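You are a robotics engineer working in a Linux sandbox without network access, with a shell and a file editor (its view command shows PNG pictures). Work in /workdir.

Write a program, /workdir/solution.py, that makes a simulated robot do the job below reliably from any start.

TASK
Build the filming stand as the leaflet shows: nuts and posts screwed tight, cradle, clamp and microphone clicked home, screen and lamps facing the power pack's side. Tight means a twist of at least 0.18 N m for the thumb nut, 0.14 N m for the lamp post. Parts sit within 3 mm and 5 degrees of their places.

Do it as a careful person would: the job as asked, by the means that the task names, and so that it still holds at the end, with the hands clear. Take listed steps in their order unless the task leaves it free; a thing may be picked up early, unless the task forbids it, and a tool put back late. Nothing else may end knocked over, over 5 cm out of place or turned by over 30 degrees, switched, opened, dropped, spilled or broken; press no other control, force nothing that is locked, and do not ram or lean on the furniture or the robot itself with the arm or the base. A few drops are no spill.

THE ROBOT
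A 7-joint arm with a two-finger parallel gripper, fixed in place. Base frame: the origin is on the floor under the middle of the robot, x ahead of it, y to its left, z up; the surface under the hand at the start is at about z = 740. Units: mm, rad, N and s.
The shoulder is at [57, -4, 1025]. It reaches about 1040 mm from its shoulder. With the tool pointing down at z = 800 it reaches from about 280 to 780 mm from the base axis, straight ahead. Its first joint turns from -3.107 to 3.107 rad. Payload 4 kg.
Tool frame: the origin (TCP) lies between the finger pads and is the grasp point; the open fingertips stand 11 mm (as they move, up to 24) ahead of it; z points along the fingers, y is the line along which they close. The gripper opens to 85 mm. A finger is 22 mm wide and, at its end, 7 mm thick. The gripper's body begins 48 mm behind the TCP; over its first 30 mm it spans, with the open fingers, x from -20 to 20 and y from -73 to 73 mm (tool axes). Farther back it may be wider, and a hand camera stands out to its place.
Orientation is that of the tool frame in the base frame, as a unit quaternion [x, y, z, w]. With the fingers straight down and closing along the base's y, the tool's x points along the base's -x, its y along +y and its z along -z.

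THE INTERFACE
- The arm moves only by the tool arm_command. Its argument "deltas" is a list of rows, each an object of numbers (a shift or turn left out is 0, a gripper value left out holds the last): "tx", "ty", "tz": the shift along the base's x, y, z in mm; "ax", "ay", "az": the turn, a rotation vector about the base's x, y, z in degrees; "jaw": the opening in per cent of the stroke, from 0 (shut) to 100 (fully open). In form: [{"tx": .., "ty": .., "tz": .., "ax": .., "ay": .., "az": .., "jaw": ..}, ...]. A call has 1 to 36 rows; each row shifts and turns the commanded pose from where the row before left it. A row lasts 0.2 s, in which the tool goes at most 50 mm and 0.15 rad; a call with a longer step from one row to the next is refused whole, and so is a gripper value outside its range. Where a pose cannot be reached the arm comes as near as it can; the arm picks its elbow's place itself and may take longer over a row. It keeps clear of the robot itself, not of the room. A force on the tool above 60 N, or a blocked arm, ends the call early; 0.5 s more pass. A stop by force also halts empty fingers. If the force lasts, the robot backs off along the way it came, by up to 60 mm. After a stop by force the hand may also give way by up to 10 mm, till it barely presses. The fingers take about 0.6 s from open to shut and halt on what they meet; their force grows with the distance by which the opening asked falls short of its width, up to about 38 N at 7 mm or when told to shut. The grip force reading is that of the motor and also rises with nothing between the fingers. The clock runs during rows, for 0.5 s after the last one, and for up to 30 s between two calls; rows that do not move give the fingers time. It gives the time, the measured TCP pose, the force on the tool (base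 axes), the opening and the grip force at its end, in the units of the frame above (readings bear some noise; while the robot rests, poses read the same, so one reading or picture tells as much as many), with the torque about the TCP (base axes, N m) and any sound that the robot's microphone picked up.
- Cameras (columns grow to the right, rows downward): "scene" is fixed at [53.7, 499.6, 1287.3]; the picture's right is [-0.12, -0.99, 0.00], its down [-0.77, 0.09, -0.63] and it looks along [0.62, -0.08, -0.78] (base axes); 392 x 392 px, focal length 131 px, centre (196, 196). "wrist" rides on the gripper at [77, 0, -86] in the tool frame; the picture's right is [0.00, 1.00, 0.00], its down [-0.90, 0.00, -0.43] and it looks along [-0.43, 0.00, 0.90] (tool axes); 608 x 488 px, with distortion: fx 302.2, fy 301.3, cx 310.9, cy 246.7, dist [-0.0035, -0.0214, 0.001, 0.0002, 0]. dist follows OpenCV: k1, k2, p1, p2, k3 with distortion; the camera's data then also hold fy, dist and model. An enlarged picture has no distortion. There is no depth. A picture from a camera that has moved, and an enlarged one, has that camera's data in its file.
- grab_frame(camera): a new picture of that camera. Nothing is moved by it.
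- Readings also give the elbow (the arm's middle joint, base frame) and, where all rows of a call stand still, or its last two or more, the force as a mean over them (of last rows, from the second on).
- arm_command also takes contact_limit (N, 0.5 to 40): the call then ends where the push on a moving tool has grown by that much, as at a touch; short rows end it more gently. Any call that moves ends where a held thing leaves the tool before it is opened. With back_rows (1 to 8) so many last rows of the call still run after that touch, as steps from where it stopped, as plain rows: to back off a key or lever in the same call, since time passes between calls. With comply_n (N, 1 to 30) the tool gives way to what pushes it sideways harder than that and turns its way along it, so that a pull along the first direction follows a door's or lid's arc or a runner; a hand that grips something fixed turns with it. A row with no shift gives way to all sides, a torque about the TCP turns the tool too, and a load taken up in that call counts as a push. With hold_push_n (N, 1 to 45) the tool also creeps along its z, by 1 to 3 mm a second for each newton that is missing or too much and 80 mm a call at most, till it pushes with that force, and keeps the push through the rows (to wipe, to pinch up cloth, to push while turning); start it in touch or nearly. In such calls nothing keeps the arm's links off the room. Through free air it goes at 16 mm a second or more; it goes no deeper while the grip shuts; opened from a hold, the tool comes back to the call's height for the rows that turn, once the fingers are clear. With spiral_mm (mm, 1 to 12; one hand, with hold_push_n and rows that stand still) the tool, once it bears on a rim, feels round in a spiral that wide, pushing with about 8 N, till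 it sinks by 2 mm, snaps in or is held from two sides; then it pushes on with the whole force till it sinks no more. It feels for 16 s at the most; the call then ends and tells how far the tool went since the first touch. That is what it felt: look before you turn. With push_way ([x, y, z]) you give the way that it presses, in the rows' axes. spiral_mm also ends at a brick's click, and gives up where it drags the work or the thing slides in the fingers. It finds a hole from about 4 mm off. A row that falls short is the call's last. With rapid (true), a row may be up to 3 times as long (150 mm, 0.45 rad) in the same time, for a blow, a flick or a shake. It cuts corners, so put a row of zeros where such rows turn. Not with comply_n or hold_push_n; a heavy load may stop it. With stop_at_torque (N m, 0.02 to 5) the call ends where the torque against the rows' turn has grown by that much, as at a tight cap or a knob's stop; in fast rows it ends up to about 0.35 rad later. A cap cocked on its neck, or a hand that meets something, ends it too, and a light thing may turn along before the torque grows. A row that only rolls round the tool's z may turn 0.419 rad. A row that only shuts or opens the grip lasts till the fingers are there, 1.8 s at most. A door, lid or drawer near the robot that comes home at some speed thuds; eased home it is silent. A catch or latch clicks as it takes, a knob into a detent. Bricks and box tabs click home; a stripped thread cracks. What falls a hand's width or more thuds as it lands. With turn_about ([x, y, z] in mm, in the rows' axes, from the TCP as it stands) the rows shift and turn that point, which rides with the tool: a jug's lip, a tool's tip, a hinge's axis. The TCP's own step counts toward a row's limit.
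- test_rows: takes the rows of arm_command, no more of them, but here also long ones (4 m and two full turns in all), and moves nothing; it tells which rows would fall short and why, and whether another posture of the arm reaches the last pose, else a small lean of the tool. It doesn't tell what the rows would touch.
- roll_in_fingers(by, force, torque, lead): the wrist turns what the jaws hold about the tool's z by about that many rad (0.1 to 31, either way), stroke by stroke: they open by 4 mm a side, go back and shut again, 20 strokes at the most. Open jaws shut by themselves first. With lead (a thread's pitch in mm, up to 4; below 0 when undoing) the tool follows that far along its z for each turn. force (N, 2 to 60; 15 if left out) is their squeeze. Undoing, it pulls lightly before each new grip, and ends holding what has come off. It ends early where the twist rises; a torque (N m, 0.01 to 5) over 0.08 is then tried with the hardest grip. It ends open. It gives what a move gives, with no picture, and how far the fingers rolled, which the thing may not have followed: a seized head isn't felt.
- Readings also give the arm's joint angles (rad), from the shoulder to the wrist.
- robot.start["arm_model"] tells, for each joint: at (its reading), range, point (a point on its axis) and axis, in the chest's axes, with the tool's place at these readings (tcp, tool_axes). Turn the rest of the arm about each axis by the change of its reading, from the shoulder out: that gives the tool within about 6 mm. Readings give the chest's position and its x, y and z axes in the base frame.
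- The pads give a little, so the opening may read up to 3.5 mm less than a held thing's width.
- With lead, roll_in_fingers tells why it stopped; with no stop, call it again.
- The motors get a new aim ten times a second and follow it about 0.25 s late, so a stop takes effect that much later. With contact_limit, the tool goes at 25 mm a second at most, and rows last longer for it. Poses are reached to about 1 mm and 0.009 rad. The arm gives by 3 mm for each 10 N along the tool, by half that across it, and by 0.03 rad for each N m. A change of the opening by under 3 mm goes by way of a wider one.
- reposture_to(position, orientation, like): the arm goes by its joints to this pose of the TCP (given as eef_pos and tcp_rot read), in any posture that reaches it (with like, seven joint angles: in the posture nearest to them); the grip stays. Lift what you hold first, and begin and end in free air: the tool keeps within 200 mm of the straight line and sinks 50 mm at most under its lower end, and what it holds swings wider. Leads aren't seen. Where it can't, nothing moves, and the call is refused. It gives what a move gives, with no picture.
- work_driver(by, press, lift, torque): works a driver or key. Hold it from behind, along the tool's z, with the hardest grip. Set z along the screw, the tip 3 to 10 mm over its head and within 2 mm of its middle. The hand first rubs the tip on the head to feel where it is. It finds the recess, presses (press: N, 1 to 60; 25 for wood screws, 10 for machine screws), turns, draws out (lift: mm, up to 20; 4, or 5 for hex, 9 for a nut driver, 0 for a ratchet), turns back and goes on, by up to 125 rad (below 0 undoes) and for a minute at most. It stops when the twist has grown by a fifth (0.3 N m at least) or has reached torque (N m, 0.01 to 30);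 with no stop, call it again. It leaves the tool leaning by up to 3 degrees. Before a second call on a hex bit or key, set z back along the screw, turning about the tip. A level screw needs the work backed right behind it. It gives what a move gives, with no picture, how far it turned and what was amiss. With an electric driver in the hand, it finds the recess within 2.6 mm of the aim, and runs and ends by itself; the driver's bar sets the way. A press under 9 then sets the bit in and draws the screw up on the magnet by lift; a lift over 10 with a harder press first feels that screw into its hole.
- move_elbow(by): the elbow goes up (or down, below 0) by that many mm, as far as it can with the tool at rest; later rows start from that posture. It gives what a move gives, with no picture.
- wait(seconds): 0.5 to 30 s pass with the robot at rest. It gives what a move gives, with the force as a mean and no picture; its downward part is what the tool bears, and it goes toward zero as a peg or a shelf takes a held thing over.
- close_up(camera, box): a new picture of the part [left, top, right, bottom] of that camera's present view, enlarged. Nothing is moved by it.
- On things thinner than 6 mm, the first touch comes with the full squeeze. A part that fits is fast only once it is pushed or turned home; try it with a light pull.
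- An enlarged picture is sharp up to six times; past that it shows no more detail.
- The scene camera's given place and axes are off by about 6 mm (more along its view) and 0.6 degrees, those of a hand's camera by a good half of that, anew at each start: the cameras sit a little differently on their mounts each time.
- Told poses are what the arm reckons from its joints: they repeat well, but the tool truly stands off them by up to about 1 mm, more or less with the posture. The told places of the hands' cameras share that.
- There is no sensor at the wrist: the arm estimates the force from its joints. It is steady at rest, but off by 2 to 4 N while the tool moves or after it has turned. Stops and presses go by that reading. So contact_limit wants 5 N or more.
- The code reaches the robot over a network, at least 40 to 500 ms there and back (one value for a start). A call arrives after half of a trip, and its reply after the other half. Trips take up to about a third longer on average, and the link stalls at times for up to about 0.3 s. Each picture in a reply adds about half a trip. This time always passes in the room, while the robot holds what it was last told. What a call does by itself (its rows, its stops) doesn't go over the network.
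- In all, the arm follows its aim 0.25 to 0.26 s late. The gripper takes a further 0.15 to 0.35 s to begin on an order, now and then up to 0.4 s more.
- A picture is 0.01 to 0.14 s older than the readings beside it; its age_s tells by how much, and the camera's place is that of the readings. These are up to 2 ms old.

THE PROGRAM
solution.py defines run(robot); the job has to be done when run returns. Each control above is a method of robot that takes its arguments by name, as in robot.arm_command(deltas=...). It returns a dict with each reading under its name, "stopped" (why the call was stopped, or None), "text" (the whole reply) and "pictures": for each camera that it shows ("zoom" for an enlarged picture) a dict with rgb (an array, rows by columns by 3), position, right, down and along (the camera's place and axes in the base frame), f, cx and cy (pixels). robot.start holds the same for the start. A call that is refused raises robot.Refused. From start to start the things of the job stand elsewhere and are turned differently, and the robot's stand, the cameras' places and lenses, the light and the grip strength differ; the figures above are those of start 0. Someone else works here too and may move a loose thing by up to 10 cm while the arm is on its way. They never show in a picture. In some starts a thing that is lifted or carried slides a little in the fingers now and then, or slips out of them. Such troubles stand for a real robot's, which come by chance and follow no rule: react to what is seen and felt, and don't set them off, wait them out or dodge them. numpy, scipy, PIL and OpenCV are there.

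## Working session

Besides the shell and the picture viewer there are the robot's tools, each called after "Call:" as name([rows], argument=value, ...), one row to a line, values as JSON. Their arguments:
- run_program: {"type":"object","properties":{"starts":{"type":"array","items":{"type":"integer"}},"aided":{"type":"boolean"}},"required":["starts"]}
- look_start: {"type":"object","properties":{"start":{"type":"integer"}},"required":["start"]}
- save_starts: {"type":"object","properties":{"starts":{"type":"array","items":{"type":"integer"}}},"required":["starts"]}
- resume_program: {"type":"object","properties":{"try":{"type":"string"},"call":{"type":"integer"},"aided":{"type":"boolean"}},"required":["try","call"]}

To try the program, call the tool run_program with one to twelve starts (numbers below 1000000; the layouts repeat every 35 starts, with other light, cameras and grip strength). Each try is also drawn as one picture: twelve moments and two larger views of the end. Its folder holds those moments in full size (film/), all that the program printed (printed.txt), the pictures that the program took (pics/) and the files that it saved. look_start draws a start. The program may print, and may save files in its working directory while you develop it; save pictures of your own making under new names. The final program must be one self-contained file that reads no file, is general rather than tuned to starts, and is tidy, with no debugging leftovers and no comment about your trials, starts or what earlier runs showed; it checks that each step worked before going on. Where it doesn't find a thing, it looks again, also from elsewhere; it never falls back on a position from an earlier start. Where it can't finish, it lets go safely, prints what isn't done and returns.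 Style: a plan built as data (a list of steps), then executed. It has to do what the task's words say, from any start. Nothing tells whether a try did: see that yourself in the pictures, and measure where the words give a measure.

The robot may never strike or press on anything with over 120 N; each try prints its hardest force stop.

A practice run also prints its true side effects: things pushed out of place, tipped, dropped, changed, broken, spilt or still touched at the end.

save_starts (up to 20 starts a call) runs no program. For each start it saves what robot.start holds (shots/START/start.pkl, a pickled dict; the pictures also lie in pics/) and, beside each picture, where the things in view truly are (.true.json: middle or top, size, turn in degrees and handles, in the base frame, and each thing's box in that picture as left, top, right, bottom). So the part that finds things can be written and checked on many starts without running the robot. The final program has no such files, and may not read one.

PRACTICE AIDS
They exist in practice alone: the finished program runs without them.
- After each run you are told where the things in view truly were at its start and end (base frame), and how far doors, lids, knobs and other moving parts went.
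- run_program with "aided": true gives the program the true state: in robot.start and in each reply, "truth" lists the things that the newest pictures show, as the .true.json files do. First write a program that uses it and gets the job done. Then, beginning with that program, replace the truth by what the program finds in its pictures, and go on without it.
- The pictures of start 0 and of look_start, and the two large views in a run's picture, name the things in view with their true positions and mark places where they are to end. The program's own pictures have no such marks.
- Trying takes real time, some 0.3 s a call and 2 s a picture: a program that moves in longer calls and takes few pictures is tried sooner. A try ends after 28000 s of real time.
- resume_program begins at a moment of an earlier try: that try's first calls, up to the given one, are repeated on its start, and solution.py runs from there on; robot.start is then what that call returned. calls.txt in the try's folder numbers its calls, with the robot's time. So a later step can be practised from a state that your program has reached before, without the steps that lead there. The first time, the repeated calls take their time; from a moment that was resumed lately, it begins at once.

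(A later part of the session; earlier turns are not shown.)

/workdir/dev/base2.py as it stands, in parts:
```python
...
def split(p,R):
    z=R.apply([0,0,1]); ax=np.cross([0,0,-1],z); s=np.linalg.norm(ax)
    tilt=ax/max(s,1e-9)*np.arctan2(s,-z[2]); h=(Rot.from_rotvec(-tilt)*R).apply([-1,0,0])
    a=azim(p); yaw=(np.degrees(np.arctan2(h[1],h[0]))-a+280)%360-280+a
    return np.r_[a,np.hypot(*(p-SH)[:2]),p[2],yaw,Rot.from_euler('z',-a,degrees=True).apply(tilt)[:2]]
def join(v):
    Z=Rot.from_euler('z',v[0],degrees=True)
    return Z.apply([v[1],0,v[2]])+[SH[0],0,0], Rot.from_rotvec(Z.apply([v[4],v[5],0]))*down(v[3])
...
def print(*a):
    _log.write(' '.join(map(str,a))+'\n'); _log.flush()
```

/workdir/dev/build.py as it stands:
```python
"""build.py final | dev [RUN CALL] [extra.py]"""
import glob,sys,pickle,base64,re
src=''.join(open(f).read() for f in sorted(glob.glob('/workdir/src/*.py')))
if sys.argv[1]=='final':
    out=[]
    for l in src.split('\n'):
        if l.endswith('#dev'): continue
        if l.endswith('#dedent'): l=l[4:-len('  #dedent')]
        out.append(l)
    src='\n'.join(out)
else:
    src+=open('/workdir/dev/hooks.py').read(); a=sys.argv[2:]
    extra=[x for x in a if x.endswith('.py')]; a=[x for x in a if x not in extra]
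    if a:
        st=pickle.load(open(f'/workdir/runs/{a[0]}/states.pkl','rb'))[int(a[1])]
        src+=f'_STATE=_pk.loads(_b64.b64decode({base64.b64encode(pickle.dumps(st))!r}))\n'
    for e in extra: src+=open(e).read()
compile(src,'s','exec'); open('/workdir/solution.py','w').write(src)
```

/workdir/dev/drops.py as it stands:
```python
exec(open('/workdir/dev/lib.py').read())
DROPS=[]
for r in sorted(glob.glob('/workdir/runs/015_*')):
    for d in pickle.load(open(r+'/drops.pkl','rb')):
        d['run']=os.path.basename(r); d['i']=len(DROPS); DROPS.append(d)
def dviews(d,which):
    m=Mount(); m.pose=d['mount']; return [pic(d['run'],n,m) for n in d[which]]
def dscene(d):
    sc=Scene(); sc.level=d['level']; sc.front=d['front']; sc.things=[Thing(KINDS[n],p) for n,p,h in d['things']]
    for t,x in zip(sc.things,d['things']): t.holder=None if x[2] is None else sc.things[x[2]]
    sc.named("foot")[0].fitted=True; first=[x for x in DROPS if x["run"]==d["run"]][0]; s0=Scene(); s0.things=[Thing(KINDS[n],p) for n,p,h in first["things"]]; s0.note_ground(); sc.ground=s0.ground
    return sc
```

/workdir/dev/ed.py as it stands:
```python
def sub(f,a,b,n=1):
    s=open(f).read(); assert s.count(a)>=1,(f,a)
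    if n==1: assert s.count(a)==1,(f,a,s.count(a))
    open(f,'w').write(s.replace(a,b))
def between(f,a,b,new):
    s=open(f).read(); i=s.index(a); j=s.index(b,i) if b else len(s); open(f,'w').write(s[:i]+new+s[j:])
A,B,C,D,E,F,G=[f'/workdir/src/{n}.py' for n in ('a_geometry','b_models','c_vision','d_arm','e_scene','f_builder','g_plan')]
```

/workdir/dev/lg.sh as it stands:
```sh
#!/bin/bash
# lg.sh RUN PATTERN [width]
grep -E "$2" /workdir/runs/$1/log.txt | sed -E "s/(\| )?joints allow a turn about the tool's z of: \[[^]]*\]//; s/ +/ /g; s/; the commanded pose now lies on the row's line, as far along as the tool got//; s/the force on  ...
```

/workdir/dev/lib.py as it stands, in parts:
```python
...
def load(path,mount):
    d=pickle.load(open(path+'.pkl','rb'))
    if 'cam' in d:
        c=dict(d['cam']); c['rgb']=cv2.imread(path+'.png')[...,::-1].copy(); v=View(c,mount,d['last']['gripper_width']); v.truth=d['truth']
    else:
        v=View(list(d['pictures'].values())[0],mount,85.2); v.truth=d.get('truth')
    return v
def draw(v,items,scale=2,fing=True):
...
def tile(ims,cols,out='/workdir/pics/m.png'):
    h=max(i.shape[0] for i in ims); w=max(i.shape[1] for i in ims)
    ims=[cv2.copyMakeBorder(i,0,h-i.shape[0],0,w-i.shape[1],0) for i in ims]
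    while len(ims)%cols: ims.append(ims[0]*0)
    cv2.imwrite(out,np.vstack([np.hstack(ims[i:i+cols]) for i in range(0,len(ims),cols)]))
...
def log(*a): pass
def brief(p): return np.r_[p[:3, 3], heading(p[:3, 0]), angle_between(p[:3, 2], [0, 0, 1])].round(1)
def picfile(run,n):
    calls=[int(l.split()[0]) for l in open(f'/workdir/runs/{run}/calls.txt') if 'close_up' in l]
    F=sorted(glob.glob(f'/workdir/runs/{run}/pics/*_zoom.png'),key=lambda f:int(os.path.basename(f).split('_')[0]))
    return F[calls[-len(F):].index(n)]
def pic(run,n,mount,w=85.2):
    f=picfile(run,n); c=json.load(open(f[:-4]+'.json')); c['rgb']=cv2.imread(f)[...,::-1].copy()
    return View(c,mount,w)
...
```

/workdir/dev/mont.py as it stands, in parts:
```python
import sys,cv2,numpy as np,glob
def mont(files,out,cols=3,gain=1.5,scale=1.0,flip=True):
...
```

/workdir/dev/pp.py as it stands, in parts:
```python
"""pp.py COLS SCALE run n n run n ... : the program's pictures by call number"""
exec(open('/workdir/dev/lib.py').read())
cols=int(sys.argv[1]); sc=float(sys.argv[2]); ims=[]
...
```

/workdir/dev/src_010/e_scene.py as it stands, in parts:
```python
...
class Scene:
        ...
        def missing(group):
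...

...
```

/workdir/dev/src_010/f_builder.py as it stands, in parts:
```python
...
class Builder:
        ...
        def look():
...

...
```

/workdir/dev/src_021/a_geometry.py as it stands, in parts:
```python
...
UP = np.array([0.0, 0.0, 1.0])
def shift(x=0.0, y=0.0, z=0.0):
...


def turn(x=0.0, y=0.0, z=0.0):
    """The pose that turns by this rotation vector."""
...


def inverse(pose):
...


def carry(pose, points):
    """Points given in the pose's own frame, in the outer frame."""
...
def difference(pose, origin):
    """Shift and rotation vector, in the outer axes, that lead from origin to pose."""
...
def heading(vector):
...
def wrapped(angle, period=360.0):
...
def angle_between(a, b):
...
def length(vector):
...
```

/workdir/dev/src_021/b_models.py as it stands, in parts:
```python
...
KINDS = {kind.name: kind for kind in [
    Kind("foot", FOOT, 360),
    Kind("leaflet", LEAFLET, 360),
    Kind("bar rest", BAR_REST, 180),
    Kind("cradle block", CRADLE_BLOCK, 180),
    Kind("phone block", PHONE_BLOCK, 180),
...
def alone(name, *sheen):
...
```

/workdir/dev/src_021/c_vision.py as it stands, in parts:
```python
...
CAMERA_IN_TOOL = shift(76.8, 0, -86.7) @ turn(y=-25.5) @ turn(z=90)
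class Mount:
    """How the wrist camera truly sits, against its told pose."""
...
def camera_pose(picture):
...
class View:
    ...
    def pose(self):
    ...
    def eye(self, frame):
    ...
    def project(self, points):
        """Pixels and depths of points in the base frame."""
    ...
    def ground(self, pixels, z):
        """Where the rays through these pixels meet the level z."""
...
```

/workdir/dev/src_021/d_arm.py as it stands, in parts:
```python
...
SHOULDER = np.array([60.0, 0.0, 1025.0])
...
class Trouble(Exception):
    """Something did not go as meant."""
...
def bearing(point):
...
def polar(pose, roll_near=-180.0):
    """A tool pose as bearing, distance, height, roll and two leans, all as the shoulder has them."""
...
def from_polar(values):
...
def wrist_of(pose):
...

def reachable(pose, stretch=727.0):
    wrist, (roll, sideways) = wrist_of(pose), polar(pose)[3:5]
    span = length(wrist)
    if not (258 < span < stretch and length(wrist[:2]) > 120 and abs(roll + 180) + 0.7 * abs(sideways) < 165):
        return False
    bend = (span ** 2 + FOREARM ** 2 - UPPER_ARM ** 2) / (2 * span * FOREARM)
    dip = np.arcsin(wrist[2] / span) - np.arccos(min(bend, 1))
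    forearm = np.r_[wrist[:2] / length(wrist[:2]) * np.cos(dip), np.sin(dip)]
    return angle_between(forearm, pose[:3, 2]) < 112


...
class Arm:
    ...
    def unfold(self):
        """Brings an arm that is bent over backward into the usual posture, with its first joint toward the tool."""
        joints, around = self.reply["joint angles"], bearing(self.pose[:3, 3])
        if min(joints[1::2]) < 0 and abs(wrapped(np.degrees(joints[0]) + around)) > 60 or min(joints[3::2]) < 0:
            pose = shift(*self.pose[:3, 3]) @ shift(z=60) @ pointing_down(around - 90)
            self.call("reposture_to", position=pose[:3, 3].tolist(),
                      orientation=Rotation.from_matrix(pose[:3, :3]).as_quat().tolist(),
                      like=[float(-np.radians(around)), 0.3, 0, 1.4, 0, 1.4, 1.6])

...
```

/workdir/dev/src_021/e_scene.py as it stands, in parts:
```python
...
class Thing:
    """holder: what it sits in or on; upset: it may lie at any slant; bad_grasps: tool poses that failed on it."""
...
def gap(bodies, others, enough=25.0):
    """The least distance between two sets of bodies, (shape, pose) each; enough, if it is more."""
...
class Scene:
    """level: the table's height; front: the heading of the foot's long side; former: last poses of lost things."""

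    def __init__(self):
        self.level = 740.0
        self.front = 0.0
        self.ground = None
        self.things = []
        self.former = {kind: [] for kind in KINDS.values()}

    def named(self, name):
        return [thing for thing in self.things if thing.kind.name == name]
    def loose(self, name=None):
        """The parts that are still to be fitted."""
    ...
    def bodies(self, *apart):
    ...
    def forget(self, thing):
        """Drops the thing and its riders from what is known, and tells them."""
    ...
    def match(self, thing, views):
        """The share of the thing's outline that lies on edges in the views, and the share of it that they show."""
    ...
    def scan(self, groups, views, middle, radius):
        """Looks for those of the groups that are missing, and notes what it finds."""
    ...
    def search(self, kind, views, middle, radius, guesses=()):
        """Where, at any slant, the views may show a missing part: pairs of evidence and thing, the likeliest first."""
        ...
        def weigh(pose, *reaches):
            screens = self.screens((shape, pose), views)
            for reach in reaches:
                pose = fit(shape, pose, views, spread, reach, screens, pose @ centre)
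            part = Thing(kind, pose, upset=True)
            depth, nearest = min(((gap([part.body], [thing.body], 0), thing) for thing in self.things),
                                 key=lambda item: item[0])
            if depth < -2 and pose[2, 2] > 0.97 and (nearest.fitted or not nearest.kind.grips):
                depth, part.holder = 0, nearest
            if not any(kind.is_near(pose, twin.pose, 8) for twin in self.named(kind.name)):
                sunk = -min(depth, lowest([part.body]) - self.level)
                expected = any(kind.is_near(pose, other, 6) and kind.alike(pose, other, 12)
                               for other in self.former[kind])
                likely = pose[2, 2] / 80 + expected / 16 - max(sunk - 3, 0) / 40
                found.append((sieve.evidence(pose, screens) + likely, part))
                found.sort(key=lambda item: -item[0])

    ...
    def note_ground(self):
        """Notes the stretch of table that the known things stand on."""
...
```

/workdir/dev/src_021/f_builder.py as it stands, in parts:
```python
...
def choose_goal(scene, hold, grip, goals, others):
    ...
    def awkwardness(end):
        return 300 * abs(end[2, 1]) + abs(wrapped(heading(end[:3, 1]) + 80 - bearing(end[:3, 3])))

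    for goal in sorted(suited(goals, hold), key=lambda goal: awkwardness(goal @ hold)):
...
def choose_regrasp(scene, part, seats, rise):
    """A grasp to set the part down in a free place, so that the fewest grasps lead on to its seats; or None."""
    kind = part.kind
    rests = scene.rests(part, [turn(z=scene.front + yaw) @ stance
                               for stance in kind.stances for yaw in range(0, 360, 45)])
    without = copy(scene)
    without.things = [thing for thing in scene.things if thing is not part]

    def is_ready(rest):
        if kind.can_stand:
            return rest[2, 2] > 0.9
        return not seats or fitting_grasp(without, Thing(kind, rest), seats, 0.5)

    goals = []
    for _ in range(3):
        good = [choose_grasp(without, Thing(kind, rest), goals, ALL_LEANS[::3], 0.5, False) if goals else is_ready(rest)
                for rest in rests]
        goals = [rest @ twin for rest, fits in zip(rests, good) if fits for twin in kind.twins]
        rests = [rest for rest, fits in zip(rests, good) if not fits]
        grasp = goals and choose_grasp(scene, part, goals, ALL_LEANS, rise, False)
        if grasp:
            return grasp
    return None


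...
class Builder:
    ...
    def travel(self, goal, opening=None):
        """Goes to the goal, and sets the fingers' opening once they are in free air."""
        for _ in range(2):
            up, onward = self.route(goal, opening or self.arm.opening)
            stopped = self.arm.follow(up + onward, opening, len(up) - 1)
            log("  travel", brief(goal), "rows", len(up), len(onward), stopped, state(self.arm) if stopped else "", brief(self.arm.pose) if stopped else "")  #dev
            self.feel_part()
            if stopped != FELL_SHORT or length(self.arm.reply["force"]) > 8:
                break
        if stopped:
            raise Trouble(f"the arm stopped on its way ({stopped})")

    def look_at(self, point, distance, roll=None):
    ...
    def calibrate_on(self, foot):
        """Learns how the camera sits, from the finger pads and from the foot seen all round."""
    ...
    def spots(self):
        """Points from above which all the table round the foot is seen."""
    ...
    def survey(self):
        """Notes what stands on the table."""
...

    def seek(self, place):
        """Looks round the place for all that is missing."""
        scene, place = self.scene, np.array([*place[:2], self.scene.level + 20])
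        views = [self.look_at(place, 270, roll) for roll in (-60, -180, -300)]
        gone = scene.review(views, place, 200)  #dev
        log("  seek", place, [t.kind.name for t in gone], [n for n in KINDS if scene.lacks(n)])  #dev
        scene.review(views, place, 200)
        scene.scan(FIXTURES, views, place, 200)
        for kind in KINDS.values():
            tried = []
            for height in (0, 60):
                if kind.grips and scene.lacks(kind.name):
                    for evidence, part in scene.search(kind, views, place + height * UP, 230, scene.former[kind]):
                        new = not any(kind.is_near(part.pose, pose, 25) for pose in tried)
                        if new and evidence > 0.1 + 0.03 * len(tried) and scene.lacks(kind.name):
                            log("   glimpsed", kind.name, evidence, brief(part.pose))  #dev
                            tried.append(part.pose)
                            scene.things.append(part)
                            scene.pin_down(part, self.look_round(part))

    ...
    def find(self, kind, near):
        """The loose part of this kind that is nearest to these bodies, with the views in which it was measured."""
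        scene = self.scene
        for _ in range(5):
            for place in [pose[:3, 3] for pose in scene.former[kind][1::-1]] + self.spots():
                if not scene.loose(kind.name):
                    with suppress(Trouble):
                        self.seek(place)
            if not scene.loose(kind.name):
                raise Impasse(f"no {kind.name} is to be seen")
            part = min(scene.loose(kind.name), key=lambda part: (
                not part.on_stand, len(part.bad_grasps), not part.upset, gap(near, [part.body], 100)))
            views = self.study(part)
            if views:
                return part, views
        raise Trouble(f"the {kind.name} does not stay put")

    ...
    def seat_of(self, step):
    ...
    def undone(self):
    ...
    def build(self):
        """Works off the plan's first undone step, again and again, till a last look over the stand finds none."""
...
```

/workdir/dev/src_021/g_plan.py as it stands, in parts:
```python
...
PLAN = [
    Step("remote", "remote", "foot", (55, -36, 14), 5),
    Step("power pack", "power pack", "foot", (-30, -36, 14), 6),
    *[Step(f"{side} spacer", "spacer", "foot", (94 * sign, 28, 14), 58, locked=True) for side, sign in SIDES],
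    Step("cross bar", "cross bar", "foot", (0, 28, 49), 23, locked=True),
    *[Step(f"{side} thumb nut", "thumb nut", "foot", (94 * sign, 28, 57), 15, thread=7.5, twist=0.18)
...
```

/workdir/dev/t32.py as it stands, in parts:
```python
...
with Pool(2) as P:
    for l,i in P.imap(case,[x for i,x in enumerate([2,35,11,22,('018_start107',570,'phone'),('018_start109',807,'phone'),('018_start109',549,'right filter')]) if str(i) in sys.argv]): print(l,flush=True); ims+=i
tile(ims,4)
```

```bash
cd /workdir && cat dev/pp.py; sed -n '80,100p' dev/lib.py; cat >> dev/lib.py <<'E'
def replay_survey(run):
    """mount and scene of a run without logs, from its pictures"""
    cache=f'/tmp/replay_{run}.pkl'
    b=Builder.__new__(Builder); b.scene=Scene(); b.built={}; b.held=None; b.mount=Mount()
    if not os.path.exists(cache):
        calls=iter([int(l.split()[0]) for l in open(f'/workdir/runs/{run}/calls.txt') if 'close_up' in l])
        class FA:
            mount=b.mount
            def picture(s,*a): return pic(run,next(calls),b.mount)
        b.arm=FA(); b.look_at=lambda *a: b.arm.picture()
        while not b.scene.things:
            v=b.arm.picture(); b.scene.scan([alone("foot")],[v],carry(v.tool,[0,0,310]),260)
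        foot=b.scene.things[0]; assert b.calibrate_on(foot); foot.fitted=True; b.built['foot']=foot; b.survey(); T=b.scene.things
        pickle.dump((b.mount.pose,b.scene.level,b.scene.front,[(t.kind.name,t.pose,T.index(t.holder) if t.holder in T else None,t.fitted) for t in T]),open(cache,'wb'))
    b.mount.pose,b.scene.level,b.scene.front,L=pickle.load(open(cache,'rb'))
    T=b.scene.things=[Thing(KINDS[n],p,None,f) for n,p,h,f in L]
    for t,x in zip(T,L): t.holder=None if x[2] is None else T[x[2]]
    b.built={'foot':T[0]}; b.scene.note_ground(); return b
def advance(b,upto,near={}):
    exec(open('/workdir/src/g_plan.py').read(),globals())
    for st in PLAN:
        if st.name==upto: break
        p=min(b.scene.loose(st.kind),key=lambda p:length(p.middle-near.get(st.name,b.seat_of(st)[:3,3])))
        p.pose=b.seat_of(st); p.fitted=True; p.holder=b.built[st.base]; b.built[st.name]=p
E
cat > dev/t36.py <<'E'
exec(open('/workdir/dev/lib.py').read())
run='021_start167'; b=replay_survey(run); advance(b,'right filter'); sc=b.scene
f=sc.loose('filter')[0]; print(brief(f.pose)); sc.forget(f); ims=[]
V=[pic(run,c,b.mount) for c in (496,498,500)]; place=np.array([725,96,sc.level+20])
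R=sc.search(f.kind,V,place,230,sc.former[f.kind])
for e,p in R[:6]: print(round(e,2),brief(p.pose),p.holder and p.holder.kind.name,gap([p.body],sc.bodies(),0),sc.match(p,V))
for L in ([],[R[0][1].body]):
  for v in V:
    im=draw(v,L,3)[::-1,::-1]; px=(v.project(f.middle)[0]*3).astype(int); ims.append(cv2.copyMakeBorder(im,170,170,170,170,0)[max(px[1],0):px[1]+340,max(px[0],0):px[0]+340])
tile(ims,3)
E
export OMP_NUM_THREADS=1 OPENBLAS_NUM_THREADS=1; time python3 dev/t36.py
```

```text
"""pp.py COLS SCALE run n n run n ... : the program's pictures by call number"""
exec(open('/workdir/dev/lib.py').read())
cols=int(sys.argv[1]); sc=float(sys.argv[2]); ims=[]
for a in sys.argv[3:]:
    if 'start' in a: run=a; continue
    im=cv2.imread(picfile(run,int(a)))[::-1,::-1]; im=np.clip(255*(im/255.)**(1/1.4),0,255).astype(np.uint8)
    im=cv2.resize(im,(int(608*sc),int(488*sc)),interpolation=cv2.INTER_AREA); cv2.putText(im,run[4:]+' '+a,(4,14),0,.45,(0,255,255)); ims.append(im)
tile(ims,cols)
    S=pickle.load(open(f'/workdir/runs/{run}/states.pkl','rb')); d=S[max(k for k in S if n is None or k<=n)]
    b=Builder.__new__(Builder); b.scene=sc=Scene(); sc.level=d['level']; sc.front=d.get('front',0); b.held=None
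    T=sc.things=[Thing(KINDS[n],p,None,f) for n,p,h,f in d['things']]
    for t,x in zip(T,d['things']): t.holder=None if x[2] is None else T[x[2]]
    b.built={k:T[i] for k,i in d['built'].items()}; sc.note_ground()
    if 'ground' in d: sc.ground=ConvexHull(d['ground'])
    b.mount=Mount(); b.mount.pose=d['mount']; return b
def snap(*a): return ''
[726.8  95.6 745.5 132.9   0. ]Traceback (most recent call last):
  File "/workdir/dev/t36.py", line 4, in <module>
    V=[pic(run,c,b.mount) for c in (496,498,500)]; place=np.array([725,96,sc.level+20])
       ~~~^^^^^^^^^^^^^^^
  File "<string>", line 69, in pic
  File "<string>", line 65, in picfile
FileNotFoundError: [Errno 2] No such file or directory: '/workdir/runs/<function run at 0x7fcb8c5ed1c0>/calls.txt'

real	1m34.449s
user	1m32.376s
sys	0m1.351s
```

View /workdir/pics/m.png

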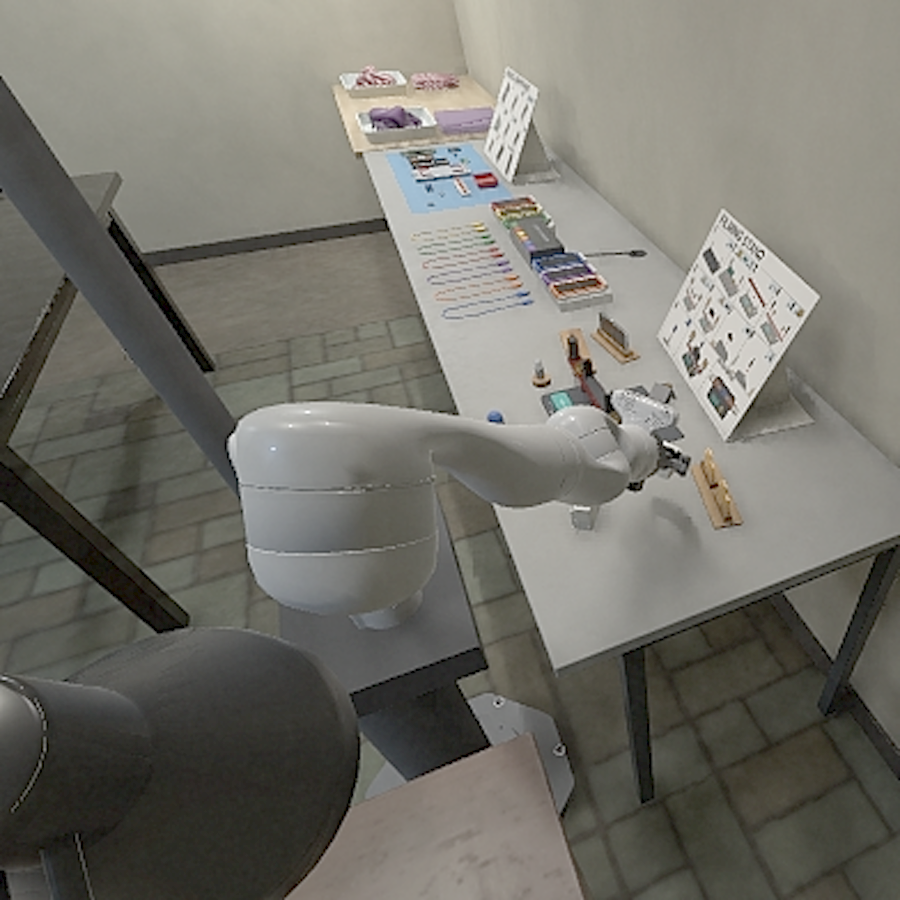

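```bash
cd /workdir && sed -i "s#exec(open('/workdir/src/g_plan.py').read(),globals())#exec(open('/workdir/src/g_plan.py').read().split('def run')[0],globals())#" dev/lib.py; export OMP_NUM_THREADS=1 OPENBLAS_NUM_THREADS=1; time python3 dev/t36.py
```

```text
[726.8  95.6 745.5 132.9   0. ]
0.06 [728.4  96.4 750.  136.    7.9] filter block -6.918349404169373 (np.float64(0.4388227057964678), np.float64(0.7884656574790897))
0.06 [728.4  96.4 750.  -44.    7.9] filter block -6.279904056464599 (np.float64(0.4388117766159305), np.float64(0.7884656574790897))
-0.0 [698.4 119.5 780.2 110.8  79.3] None -2.088631896415948 (np.float64(0.4862595364327912), np.float64(0.9737417054617454))
-0.06 [739.2  77.  777.5 -77.3  99.3] None -4.70394911457151 (np.float64(0.43163757931830915), np.float64(0.786236870699022))
-0.06 [716.3  70.2 749.5 132.6  10. ] None 0 (np.float64(0.43214580156620996), np.float64(1.0))
-0.07 [709.2 126.1 758.2 140.4  39.6] None -2.7997992788876225 (np.float64(0.31380732161718655), np.float64(0.9477892211509608))
real	0m17.889s
user	0m17.392s
sys	0m0.508s
```

View /workdir/pics/m.png

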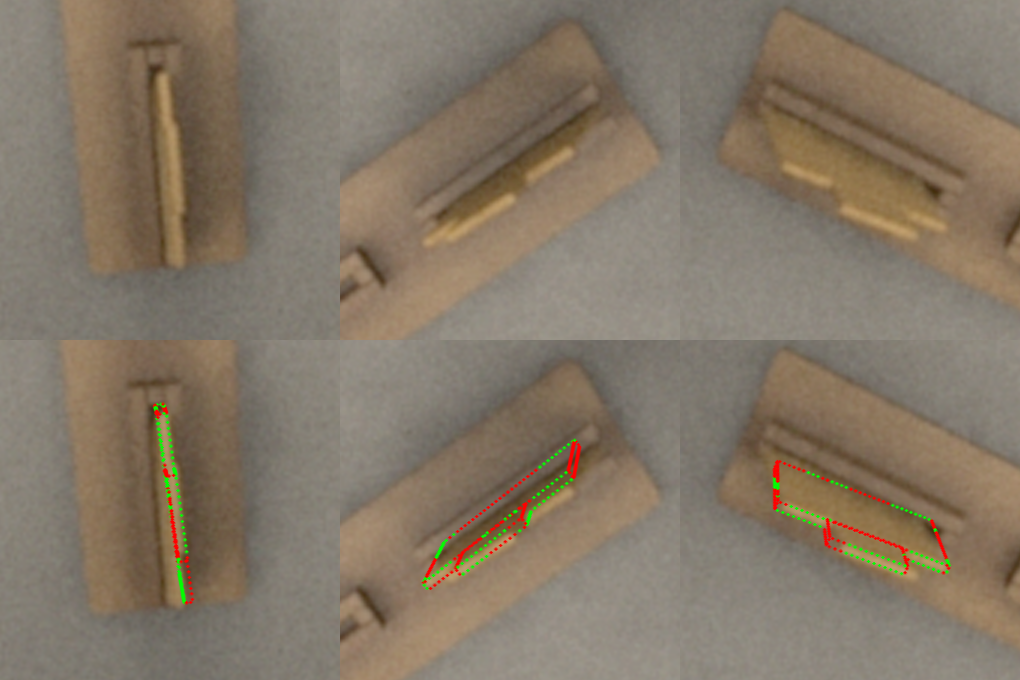

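```bash
cd /workdir && python3 - <<'E'
exec(open('/workdir/dev/ed.py').read())
sub(D,'abs(wrapped(np.degrees(joints[0]) + around))','abs(wrapped(np.degrees(joints[0]) - around))')
sub(D,'like=[float(-np.radians(around))','like=[float(np.radians(around))')
sub(D,'''def reachable(pose, stretch=727.0):
''','''def sway(pose):
    """How far the plane of the shoulder and the tool's axis is from upright; the elbow swings aside with it."""
    line = pose[:3, 3] - SHOULDER
    return angle_between(np.cross(line, pose[:3, 2]), np.cross(line, -UP))


def reachable(pose, stretch=727.0):
    """Whether the arm can take the pose with its joints in range and its elbow up, clear of the room."""
''')
sub(D,'''    return angle_between(forearm, pose[:3, 2]) < 112
''','''    return angle_between(forearm, pose[:3, 2]) < 112 and sway(pose) < 40
''')
sub(E,'pose[2, 2] > 0.97 and (nearest.fitted','pose[2, 2] > 0.9 and (nearest.fitted')
sub(F,'''    def seek(self, place):
        """Looks round the place for all that is missing."""''','''    def seek(self, place, least=0.1):
        """Looks round the place for all that is missing; a glimpse with over least evidence gets a close look."""''')
sub(F,'evidence > 0.1 + 0.03 * len(tried)','evidence > least + 0.03 * len(tried)')
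sub(F,'''            for place in [pose[:3, 3] for pose in scene.former[kind][1::-1]] + self.spots():
                if not scene.loose(kind.name):
                    with suppress(Trouble):
                        self.seek(place)
''','''            haunts = [pose[:3, 3] for pose in scene.former[kind][1::-1]]
            for least, place in [*product([0.02], haunts), *product([0.1, 0.05], self.spots())]:
                if not scene.loose(kind.name):
                    with suppress(Trouble):
                        self.seek(place, least)
''')
sub(E,'''    """level: the table's height; front: the heading of the foot's long side; former: last poses of lost things."""
''','''    """level: the table's height; front: the heading of the foot's long side.

    former: the last poses of lost things; snags: tool poses on the way to which the arm was stopped.
    """
''')
sub(E,'''        self.former = {kind: [] for kind in KINDS.values()}
''','''        self.former = {kind: [] for kind in KINDS.values()}
        self.snags = []
''')
sub(F,'''        if stopped:
            raise Trouble(f"the arm stopped''','''        if stopped:
            self.scene.snags.append(goal)
            raise Trouble(f"the arm stopped''')
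sub(F,'''        return 300 * abs(end[2, 1]) + abs(wrapped(heading(end[:3, 1]) + 80 - bearing(end[:3, 3])))
''','''        snags = sum(length(wrist_of(end) - wrist_of(snag)) < 100 for snag in scene.snags)
        roll = wrapped(heading(end[:3, 1]) + 80 - bearing(end[:3, 3]))
        return 300 * (abs(end[2, 1]) + snags) + abs(roll) + 4 * sway(end)
''')
E
cat dev/t25.py | head -50; cat dev/t26.py | head -40; cat dev/x_slip.py
```

```text
"""search test on drops: t25.py wide|close idx..."""
exec(open('/workdir/dev/drops.py').read())
TN = {'remote':'shutter remote','spacer':'spacer tube','cradle':'phone cradle','lamp':'video lamp','phone':'filming phone','filter':'warm filter','clamp':'top clamp','windscreen':'foam windscreen'}
def truths(d,which):
    f=open(f"/workdir/runs/{d['run']}/truth.pkl",'rb'); T=[]
    while True:
        try: n,t=pickle.load(f)
        except EOFError: break
        if n in d[which]: T+=[x for x in t if x['name']==TN.get(d['kind'],d['kind'])]
    return T
def search(sc,kind,views,middle,radius,g):
    t0=time.time(); F=sc.search(kind,views,middle,radius,g)
    return [(e,likeness(kind.shape,p,views,sc.screens((kind.shape,p),views)),0,0,p) for e,p in [(e,t.pose) for e,t in F[:12]]],round(time.time()-t0)
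def one(a):
    which,i=a; d=DROPS[i]
    if not d[which]: return f'#{i} no views',None
    sc=dscene(d); kind=KINDS[d['kind']]; views=dviews(d,which); T=truths(d,which)
    mid=d['place']+20*UP if which=='wide' else np.array(d['truth']['centre'])+[4,-3,2]
    out,tm=search(sc,kind,views,mid,220 if which=='wide' else 25,[d['origin']] if which=='wide' or length(d['origin'][:3,3]-mid)<40 else [])
    def err(p):
        c=carry(p,kind.shape.middle); t=min(T,key=lambda t:length(t['centre']-c),default=None)
        return (999,0) if t is None else (round(length(t['centre']-c),1),round(angle_between(p[:3,2],UP)-t['tilt']))
    if not out: return f"#{i} {d['kind']} NOTHING {tm} {len(T)}",None
    e=err(out[0][4]); ok=e[0]<4 and (abs(e[1])<6 or d['kind']=='spacer'); p0=out[0][4]
    riv=[o for o in out if not(length(o[4][:3,3]-p0[:3,3])<5 and kind.alike(o[4],p0,15))][:1]
    return f"#{i} {d['kind'][:6]} {'ok' if ok else 'NEAR' if e[0]<15 else 'BAD'} "+' | '.join(f'{o[0]:.2f} {o[1]:.2f} {err(o[4])}' for o in out[:1]+riv)+f' {tm}',out
if __name__=='__main__':
    from multiprocessing import Pool
    which=sys.argv[1]; I=[int(a) for a in sys.argv[2:] if a.isdigit()]+[d['i'] for d in DROPS if d['kind'] in sys.argv[2:] or len(sys.argv)==2]
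    R=pickle.load(open('/tmp/found.pkl','rb')) if os.path.exists('/tmp/found.pkl') else {}
    with Pool(2) as P:
        for i,(line,out) in zip(I,P.imap(one,[(which,i) for i in I])): print(line,flush=True); R[which,i]=out
    pickle.dump(R,open('/tmp/found.pkl','wb'))
"""grasp planning for the drops"""
exec(open('/workdir/dev/t19.py').read().split("if __name__")[0]); exec(open('/workdir/dev/drops.py').read().split('\n',1)[1])
R=pickle.load(open('/workdir/dev/found.pkl','rb'))
def setup(i):
    d=DROPS[i]; first=[x for x in DROPS if x['run']==d['run']][0]
    o=R.get(('close',i)) 
    if not o or i in (21,49,65,66): o=R['wide',i]
    pose=o[0][-1]
    if d['kind']=='spacer' and pose[2,2]<-.5: pose=pose@shift(z=34.8)@turn(x=180)
    b=Dry.__new__(Dry); b.scene=sc=dscene(first); b.built={'foot':sc.named('foot')[0]}; b.out=[]; b.held=None; sc.note_ground()
    for st in PLAN:
        if st.kind==d['kind']: break
        p=(sc.loose(st.kind) or [None])[0]
        if p is None: p=Thing(KINDS[st.kind],np.eye(4)); sc.things.append(p)
        p.pose=b.seat_of(st); p.fitted=True; p.holder=b.built[st.base]; b.built[st.name]=p
    for p in sc.loose(st.kind): sc.forget(p)
    p=Thing(KINDS[st.kind],pose,upset=True); p.pose=levelled(p)
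    dep,n=min(((gap([p.body],[t.body],0),t) for t in sc.things),key=lambda x:x[0])
    if dep<-2 and pose[2,2]>.97 and not n.kind.grips: p.holder=n; dep=0
    sc.things.append(p); return b,st,p,dep
def one(i):
    if i in (1,7,12): return ''
    b,st,p,dep=setup(i); t=brief(p.pose)[4]; z=lowest([p.body])-b.scene.level; r=length((p.middle-SHOULDER)[:2])
    if dep<-3: return ''
    do(b,st); return f"#{i} t{t:.0f} z{z:.0f} r{r:.0f} "+' | '.join(b.out) if b.out else ''
if __name__=='__main__':
    from multiprocessing import Pool
    with Pool(2) as P:
        for l in P.imap(one,list(map(int,sys.argv[1:])) or range(100)):
            if l: print(l,flush=True)

_DROP = {'cradle': .5, 'left filter': 1, 'right filter': .6, 'phone': .8, 'clamp': .8, 'microphone': 1, 'windscreen': 1}
_aim0, _done, _rng = Builder.aim, set(), []
def _aim(b, step, doubting):
    if not _rng: _rng.append(np.random.default_rng(int(abs(b.built["foot"].pose[0, 3]) * 100)))
    rng, arm = _rng[0], b.arm
    if step.name not in _done:
        _done.add(step.name)
        if rng.random() < _DROP.get(step.name, 0):
            up, on = b.route(b.over(b.goal_of(step), step.depth + 28)); path = up + on
            k = int(rng.integers(0, max(len(up) + 1, min(int(len(path) * .6), 30))))
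            arm.follow(path[:k + 4], min(85, b.grasp.grip.width + 8), k); arm.pause(); arm.stay(3, opening=0)
            log("INDUCED", step.name, k, len(up), len(path), brief(arm.pose)); b.feel_part()
    _aim0(b, step, doubting)
Builder.aim = _aim
_build0 = Builder.build
def _build(b):
    while True:
        try: return _build0(b)
        except Trouble as e:
            st = b.undone[0]; log("GAVE UP", st.name, e)
            if st.kind != 'filter': raise
            print("GAVE UP", st.name, e); b.withdraw(); b.plan = [s for s in b.plan if s.kind != 'filter' or s.name in b.built]
Builder.build = _build
```

```bash
cd /workdir && cat > dev/t37.py <<'E'
exec(open('/workdir/dev/lib.py').read())
D,M=pickle.load(open('/workdir/runs/024_start166/elbow.pkl','rb'))
P0=np.array(M['point'])+[0,0,1025]; A0=np.array(M['axis']); T0=shift(*(np.array(M['tcp'])+[0,0,1025])); T0[:3,:3]=np.array(M['tool_axes']).T
def fk(q):
    T=np.eye(4); P=[];A=[]
    for i in range(7):
        P.append(carry(T,P0[i])); A.append(T[:3,:3]@A0[i]); T=T@shift(*P0[i])@turn(*np.degrees(q[i]-M['at'][i])*A0[i])@shift(*-P0[i])
    return T@T0,np.array(P),np.array(A)
def track(q,poses,W=np.ones(7)):
    for p in poses:
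        for _ in range(2):
            T,P,A=fk(q); e=difference(p,T); J=np.c_[np.cross(A,T[:3,3]-P),np.degrees(A)].T
            q=q+W*(np.linalg.pinv(J*W)@e)
    return q
def path(a,b,n=25): return [from_polar(v) for v in np.linspace(a,b,n)]
q0=np.array(D[2][2]); a=np.array([10,520,-120,-180,0,0.])
if __name__=='__main__':
  for s,f in ((40,0),(-40,0),(10,-60),(30,-35),(25,15)): print(s,f,np.degrees(track(q0,path(a,[10,520,-120,-180,s,f]))).round(),round(sway(from_polar([10,520,-120,-180,s,f]))))
  q1=track(np.radians([0,36,0,83,0,61,0]),[from_polar([0,520,-120,-180,0,0])]*4)
  for out in (350,450,550,650):
    q2=track(q1,path([0,520,-120,-180,0,0],[0,out,-160,-180,0,0],6)); print('out',out)
    for f in (20,0,-15,-30,-45,-55,-65):
        row=[]
        for s in (5,10,20,30,40,50,60):
            g=[0,out,-160,-180,s,f]; e=[0,out,-265,-180,s,f]
            if not 258<length(wrist_of(from_polar(e)))<727: row.append('    -    '); continue
            q=track(q2,path([0,out,-160,-180,0,0],g,14)+path(g,e,5)); T,P,A=fk(q); el=SHOULDER-421*A[2]
            row.append(f'{-el[1]:4.0f}/{sway(from_polar(e)):3.0f} ')
        print(f'{f:4d}',''.join(row))
E
export OMP_NUM_THREADS=1 OPENBLAS_NUM_THREADS=1; python3 dev/t37.py
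```

```text
40 0 [-26.  49. -27.  79. -20.  68.  24.] 41
-40 0 [ 35.  45.   7.  80.  34.  73. -34.] 41
10 -60 [-19.  38. -25. 141.  10. -54.   7.] 27
30 -35 [-50.  45. -56. 116. -22.  10.  42.] 40
25 15 [-10.  51. -18.  62.  -9.  86.   9.] 25
out 350
  20   24/  5   47/ 10   92/ 20  136/ 30  178/ 40  216/ 49  249/ 58 
   0   35/  6   67/ 12  126/ 25  177/ 36  221/ 46  260/ 56  293/ 65 
 -15   72/  8  135/ 16  225/ 31  266/ 44  291/ 55  315/ 65  339/ 74 
 -30     -        -        -        -     402/ 69  390/ 78  391/ 86 
 -45     -        -        -        -        -     419/ 95  421/101 
 -55     -        -        -        -        -     399/108  409/111 
 -65     -        -        -        -     363/121  359/121  374/122 
out 450
  20   22/  5   44/ 10   87/ 20  128/ 30  167/ 39  201/ 49  229/ 58 
   0   30/  6   59/ 12  113/ 23  163/ 34  207/ 44  244/ 54  275/ 64 
 -15   49/  7   94/ 14  170/ 27  226/ 40  266/ 51  298/ 61  322/ 71 
 -30   87/ 10  163/ 19  276/ 36  338/ 50  365/ 62  374/ 72  380/ 81 
 -45     -        -     328/ 56  392/ 70  412/ 80  415/ 88  414/ 95 
 -55     -        -        -     404/ 90  412/ 96  406/101  402/106 
 -65     -        -        -     403/113  394/113  374/115  367/117 
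out 550
  20   19/  5   39/ 10   78/ 20  114/ 29  147/ 39  173/ 49  193/ 58 
   0   26/  6   51/ 11  101/ 22  146/ 33  186/ 43  220/ 53  246/ 63 
 -15   38/  7   74/ 13  139/ 26  193/ 38  235/ 49  267/ 59  291/ 69 
 -30   66/  8  126/ 17  223/ 32  285/ 46  319/ 58  337/ 69  347/ 78 
 -45   86/ 13  166/ 26  288/ 47  357/ 62  385/ 74  392/ 83  390/ 91 
 -55   90/ 25  174/ 44  305/ 67  376/ 80  395/ 89  394/ 96  389/102 
 -65   89/102  173/ 99  309/100  380/103  386/106  370/110  360/113 
out 650
  20     -        -        -        -        -        -        -    
   0   21/  5   43/ 11   86/ 21  124/ 32  156/ 42  181/ 52  194/ 62 
 -15   30/  6   59/ 12  114/ 24  160/ 36  198/ 47  227/ 58  245/ 67 
 -30   50/  8   96/ 15  175/ 30  231/ 43  266/ 55  287/ 66  298/ 76 
 -45   76/ 12  144/ 23  253/ 42  315/ 57  343/ 70  351/ 80  347/ 88 
 -55   82/ 19  158/ 35  279/ 58  344/ 73  363/ 83  364/ 92  358/ 99 
 -65   83/ 56  160/ 74  287/ 87  353/ 95  359/100  348/106  340/110 
```

```bash
cd /workdir && python3 - <<'E'
exec(open('/workdir/dev/ed.py').read())
between(D,'def sway(pose):','    bend = (span','''def reachable(pose, stretch=727.0):
    """Whether the arm can take the pose with its joints in range and its elbow up, clear of the room.

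    The elbow swings out with a sideways lean of the tool, the more so where that leans away from the robot too.
    """
    wrist, (roll, sideways, forward) = wrist_of(pose), polar(pose)[3:]
    span = length(wrist)
    if not (258 < span < stretch and length(wrist[:2]) > 120):
        return False
    if abs(roll + 180) + 0.7 * abs(sideways) > 165 or abs(sideways) > max(15, 50 + forward):
        return False
''')
sub(D,' and sway(pose) < 40','')
sub(F,'abs(roll) + 4 * sway(end)','abs(roll) + 6 * abs(polar(end)[4])')
sub(F,'for stance in kind.stances for yaw in range(0, 360, 45)','for stance in kind.stances for yaw in range(0, 360, 30)')
E
export OMP_NUM_THREADS=1 OPENBLAS_NUM_THREADS=1; (timeout 560 python3 dev/t19.py $(seq 0 17) > /tmp/t19c.txt 2>&1 & timeout 560 python3 dev/t19.py $(seq 18 34) > /tmp/t19d.txt 2>&1; wait); diff <(cat /tmp/t19a.txt /tmp/t19b.txt | cut -d' ' -f1,3-) <(cat /tmp/t19c.txt /tmp/t19d.txt | cut -d' ' -f1,3-)
```

```text
4c4
< 3 remote:lean10 | cradle:lean5 | phone:lean40 cant3 | clamp:lean25
---
> 3 remote:lean10 | cradle:lean5 | phone:lean31 cant7 | clamp:lean25
33c33
< 32 remote:lean30 | (5s) | lamp post:regrasp(up1) lean15 | lamp:lean0 g1 | filter:lean10 | filter:lean25
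---
> 32 remote:lean30 | lamp post:regrasp(up1) lean15 | lamp:lean0 g1 | filter:lean10 | filter:lean25
35c35
< 34 lamp post:regrasp(up1) lean5 | lamp:lean5 | phone:lean40
---
> 34 lamp post:regrasp(up1) lean5 | lamp:lean5 | phone:lean25 cant4
```

```bash
cd /workdir && export OMP_NUM_THREADS=1 OPENBLAS_NUM_THREADS=1; timeout 575 python3 dev/t26.py > /tmp/t26.txt 2>&1; sed -E 's/regrasp/R/g; s/lean/L/g' /tmp/t26.txt | cut -c1-210
```

```text
#0 t96 z1 r622 filter:R(up0) L16/2 cant6 g4 | filter:L35/55 g1 | (9s)
#2 t53 z1 r649 SHOVE [  71.  687. -248.  -31.    0.    0.] z14 [ 39. -46.] 0s | SHOVE [  67.  646. -245. -287.  -19.    6.] z14 [ 46. -39.] 1s | SHOVE [  61.  657. -245. -301.  -17.   10.] z14 [ 15. -26.] 13s |
#3 t91 z0 r558 microphone:R(up-0) L35 cant4 aside[-28.28  28.28  18.5 ] | microphone:L36/55 cant7 | (36s)
#4 t90 z1 r448 lamp:R(up1) L40/50
#11 t0 z0 r551 FAIL the thumb nut can't be grasped where it is | (84s)
#14 t11 z2 r597 cross bar:L10/5 cant10
#15 t90 z0 r664 filter:R(up0) L0 g3 | filter:L40/50 cant3 g1 | (8s)
#19 t90 z1 r506 microphone:L27/65 cant10 aside[-28.28  28.28  18.5 ] | (22s)
#21 t90 z2 r484 lamp:R(up0) L10/19 g3 | lamp:R(up1) L40/50 cant3 | (30s)
#22 t89 z-0 r599 SHOVE [  68.  618. -253. -288.  -38.   12.] z7 [ 73. -61.] 7s | clamp:L10 g1 | (49s)
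#25 t119 z5 r509 FAIL the windscreen can't be grasped where it is | (96s)
#27 t0 z-1 r742 spacer:L5
#28 t179 z-1 r426 remote:R(up-0) L35/56 | remote:R(up1) L31/60 cant8 | (104s)
#33 t90 z1 r705 filter:R(up0) L0 g3 | filter:L50/40 cant3 g1 | (9s)
#34 t90 z0 r681 filter:R(up0) L0 g3 | filter:L50/40 cant3 g1 | (8s)
```

```bash
cd /workdir && cat > dev/mkstate.py <<'E'
"""mkstate.py RUN CALL 'step name' : a state for a run of the final build"""
exec(open('/workdir/dev/lib.py').read())
run,n=sys.argv[1],int(sys.argv[2]); b=replay_survey(run); advance(b,sys.argv[3]); T=b.scene.things
lens=json.load(open(f'/workdir/runs/{run}/pics/000_wrist.json'))
lay=int(run.split('start')[1])%35; d=pickle.load(open(f'/workdir/shots/{lay}/start.pkl','rb'))
off=camera_pose(d['pictures']['wrist'])@inverse(CAMERA_IN_TOOL)[:,3]-[*d['eef_pos'],1]; print(off)
pickle.dump({n:dict(mount=b.mount.pose,offset=off,level=b.scene.level,front=b.scene.front,ground=b.scene.ground.points[b.scene.ground.vertices],lens=lens,
 things=[(t.kind.name,t.pose,T.index(t.holder) if t.holder in T else None,t.fitted) for t in T],built={k:T.index(v) for k,v in b.built.items()},reply={},n=n)},open(f'/workdir/dev/state_{run}.pkl','wb'))
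E
python3 - <<'E'
exec(open('/workdir/dev/ed.py').read())
sub('/workdir/dev/build.py',"open(f'/workdir/runs/{a[0]}/states.pkl','rb')","open((glob.glob(f'/workdir/dev/state_{a[0]}.pkl')+[f'/workdir/runs/{a[0]}/states.pkl'])[0],'rb')")
E
export OMP_NUM_THREADS=1 OPENBLAS_NUM_THREADS=1; sed -n '342,345p' runs/021_start196/calls.txt; sed -n '467,469p' runs/021_start167/calls.txt; python3 dev/mkstate.py 021_start167 468 'right filter' & python3 dev/mkstate.py 021_start196 344 'left lamp'; wait
cat > dev/x_one.py <<'E'

_b0=Builder.build
def _b(b):
    st=b.undone[0]; b.plan=b.plan[:b.plan.index(st)+1]
    if st.kind=='filter': b.scene.forget(b.scene.loose('filter')[0])
    _b0(b)
Builder.build=_b
_t0=Builder.travel
def _t(b,goal,opening=None):
    _t0(b,goal,opening)
    if goal[2,2]>-.95: log('ELBOW',polar(goal).round(),b.arm.reply['elbow'],np.degrees(b.arm.reply['joint angles']).round())
Builder.travel=_t
E
python3 dev/build.py dev 021_start167 468 dev/x_one.py
```

```text
342 861.5 s wait
343 863.3 s arm_command
344 866.3 s arm_command
345 866.3 s close_up
467 1162.3 s arm_command
468 1168.0 s arm_command
469 1168.1 s close_up
[ 0.59  0.74 -0.19  0.  ]
[ 0.66 -1.17  0.06  0.  ]
```

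Call:
resume_program(try="021_start167", call=468)

```text
start 167: the program ran to its end; ended at 2127 s after 234 calls; force stops 0; side effects: none; picture: runs/025_start167/film.png
truly, at the start (base frame, mm): cross bar middle [561.0, 397.0, 759.0], turned -46.0 degrees; spacer tube middle [324.0, 383.0, 757.0], turned 48.0 degrees; video lamp middle [423.0, 84.0, 764.0], turned -159.0 degrees; warm filter middle [668.0, 157.0, 775.0], turned -47.0 degrees; spacer tube middle [56.0, 490.0, 757.0], turned 141.0 degrees; video lamp middle [544.0, 145.0, 764.0], turned -141.0 degrees; warm filter middle [725.0, 96.0, 775.0], turned -47.0 degrees; filming phone middle [402.0, 634.0, 774.0], turned -69.0 degrees; foam windscreen middle [197.0, 523.0, 755.0], turned 160.0 degrees; power pack middle [692.0, -33.0, 752.0], turned -102.0 degrees; shutter remote middle [531.0, -3.0, 747.0], turned 78.0 degrees; thumb nut middle [172.0, 479.0, 747.0], turned -135.0 degrees; lamp post middle [606.0, -18.0, 768.0], turned 160.0 degrees; thumb nut middle [235.0, 292.0, 747.0], turned -41.0 degrees; lamp post middle [759.0, 210.0, 768.0], turned -32.0 degrees; phone cradle middle [311.0, 525.0, 771.0], turned -34.0 degrees
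truly, at the end (base frame, mm): cross bar middle [466.0, 312.0, 797.0], turned 135.0 degrees; video lamp middle [569.0, 205.0, 866.0], turned -45.0 degrees; warm filter middle [351.0, 405.0, 875.0], turned 135.0 degrees; video lamp middle [359.0, 414.0, 866.0], turned -45.0 degrees; warm filter middle [561.0, 197.0, 875.0], turned -45.0 degrees; filming phone middle [402.0, 634.0, 774.0], turned -69.0 degrees; foam windscreen middle [197.0, 523.0, 755.0], turned 160.0 degrees; power pack middle [400.0, 287.0, 766.0], turned -46.0 degrees; shutter remote middle [459.0, 227.0, 761.0], turned 123.0 degrees; thumb nut middle [533.0, 244.0, 804.0], turned 143.0 degrees; lamp post middle [362.0, 417.0, 825.0], turned -138.0 degrees; thumb nut middle [400.0, 378.0, 804.0], turned -77.0 degrees; lamp post middle [571.0, 207.0, 825.0], turned -12.0 degrees; phone cradle middle [466.0, 312.0, 816.0], turned -45.0 degrees; microphone middle [243.0, 441.0, 769.0], turned -70.0 degrees; stand foot middle [447.0, 291.0, 776.0], turned -45.0 degrees
```

```bash
cd /workdir && dev/lg.sh 025_start167 'STEP|TROUBLE|seek|glimps|pinned|GONE|grasp cost|shut|lifted|probe|seated|ELBOW|NOTE|SLID' 170 | head -40; python3 dev/build.py dev 021_start196 344 dev/x_one.py
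```

```text
[468 0] STEP right filter
[474 1180] seek [726.84 95.58 759.52] [] ['filter']
[481 1228] seek [115.89 467.83 759.52] [] ['filter']
[481 1228] glimpsed filter 0.11 [ 146.7 721.2 775. -173.1 74.1]
[487 1260] pinned filter 0.14 [ 220.9 738.8 789.2 -147.5 113.9] None v487a
[487 1260] glimpsed filter 0.14 [168.8 754.9 795.3 169.3 74.6]
[493 1294] pinned filter 0.07 [ 153.6 755.6 750.1 -140.1 25. ] None v493a
[499 1315] seek [285.76 298.28 759.52] [] ['filter']
[505 1360] seek [455.62 128.74 759.52] [] ['filter']
[511 1404] seek [625.48 -40.81 759.52] [] ['filter']
[511 1404] glimpsed filter 0.16 [730.1 87.1 754.7 132.1 18.7]
[517 1435] pinned filter 0.11 [730.4 89.5 753.2 132.4 17.7] filter block v517b
[523 1474] seek [809.16 143.21 759.52] [] ['filter']
[529 1520] seek [639.3 312.76 759.52] [] ['filter']
[535 1566] seek [469.43 482.3 759.52] [] ['filter']
[541 1608] seek [299.57 651.85 759.52] [] ['filter']
[541 1608] glimpsed filter 0.28 [223.9 759.7 741.3 45. 24.9]
[547 1631] pinned filter 0.09 [215.4 729.7 765.4 134.2 89.9] None v547a
[547 1631] glimpsed filter 0.19 [226.6 740.5 771.6 -50.2 91.4]
[553 1650] pinned filter 0.09 [234.1 755.8 762.3 -45. 90. ] None v553a
[553 1650] glimpsed filter 0.16 [170.4 752.9 801.9 -10.5 105.1]
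[559 1666] pinned filter 0.10 [168. 770.7 776.9 95.8 97.7] None v559a
[565 1694] seek [115.89 467.83 759.52] [] ['filter']
[565 1694] glimpsed filter 0.15 [135.7 731.5 773. 65.3 99.9]
[571 1727] pinned filter 0.13 [222. 742. 770.4 135.6 89.5] None v571a
[571 1727] glimpsed filter 0.11 [148. 676.9 823. -40.7 146. ]
[577 1759] pinned filter 0.12 [229.4 742.3 776.1 -63.3 96. ] None v577a
[583 1779] seek [285.76 298.28 759.52] [] ['filter']
[583 1779] glimpsed filter 0.07 [726.8 95.6 745.5 132.9 0. ]
[589 1810] pinned filter 0.16 [730.6 89.4 753.2 -47.8 17.6] filter block v589b
[597 1826] pinned filter 0.18 [730.4 89.4 753.1 132.6 17.6] filter block v597b
[597 1826] grasp cost 11.60 ((0, 0, 52), 2.3, 22.3, array([ 8.97, 666.02, -203.58, -236.48, -8.55, -5.21]), array([ 0., 0., 33.]), True)
[602 1842] shut [ 0.88 -1.07 -0.29 -0.1 0.09 0.05] F[-0.3, 0.1, 0.1] T[0.05, -0.07, -0.12] w2.4 g24.0  
[603 1845] NOTE arm_command stopped in row 7: the held thing left the tool; 
[604 1846] lifted True F[0.2, 0.0, 0.3] T[0.02, 0.01, -0.03] w0.0 g24.9 
[604 1846] TROUBLE the filter has slipped out
[616 1874] seek [723.85 95.36 759.52] [] ['filter']
[616 1874] seated remote [-0.88 -0.33 0. ] 0.00 0.00
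[616 1874] seated power pack [ 0.11 -0.34 0. ] -0.50 0.00
[620 1904] seated cradle [-0.12 0.54 -0. ] -0.14 0.00
```

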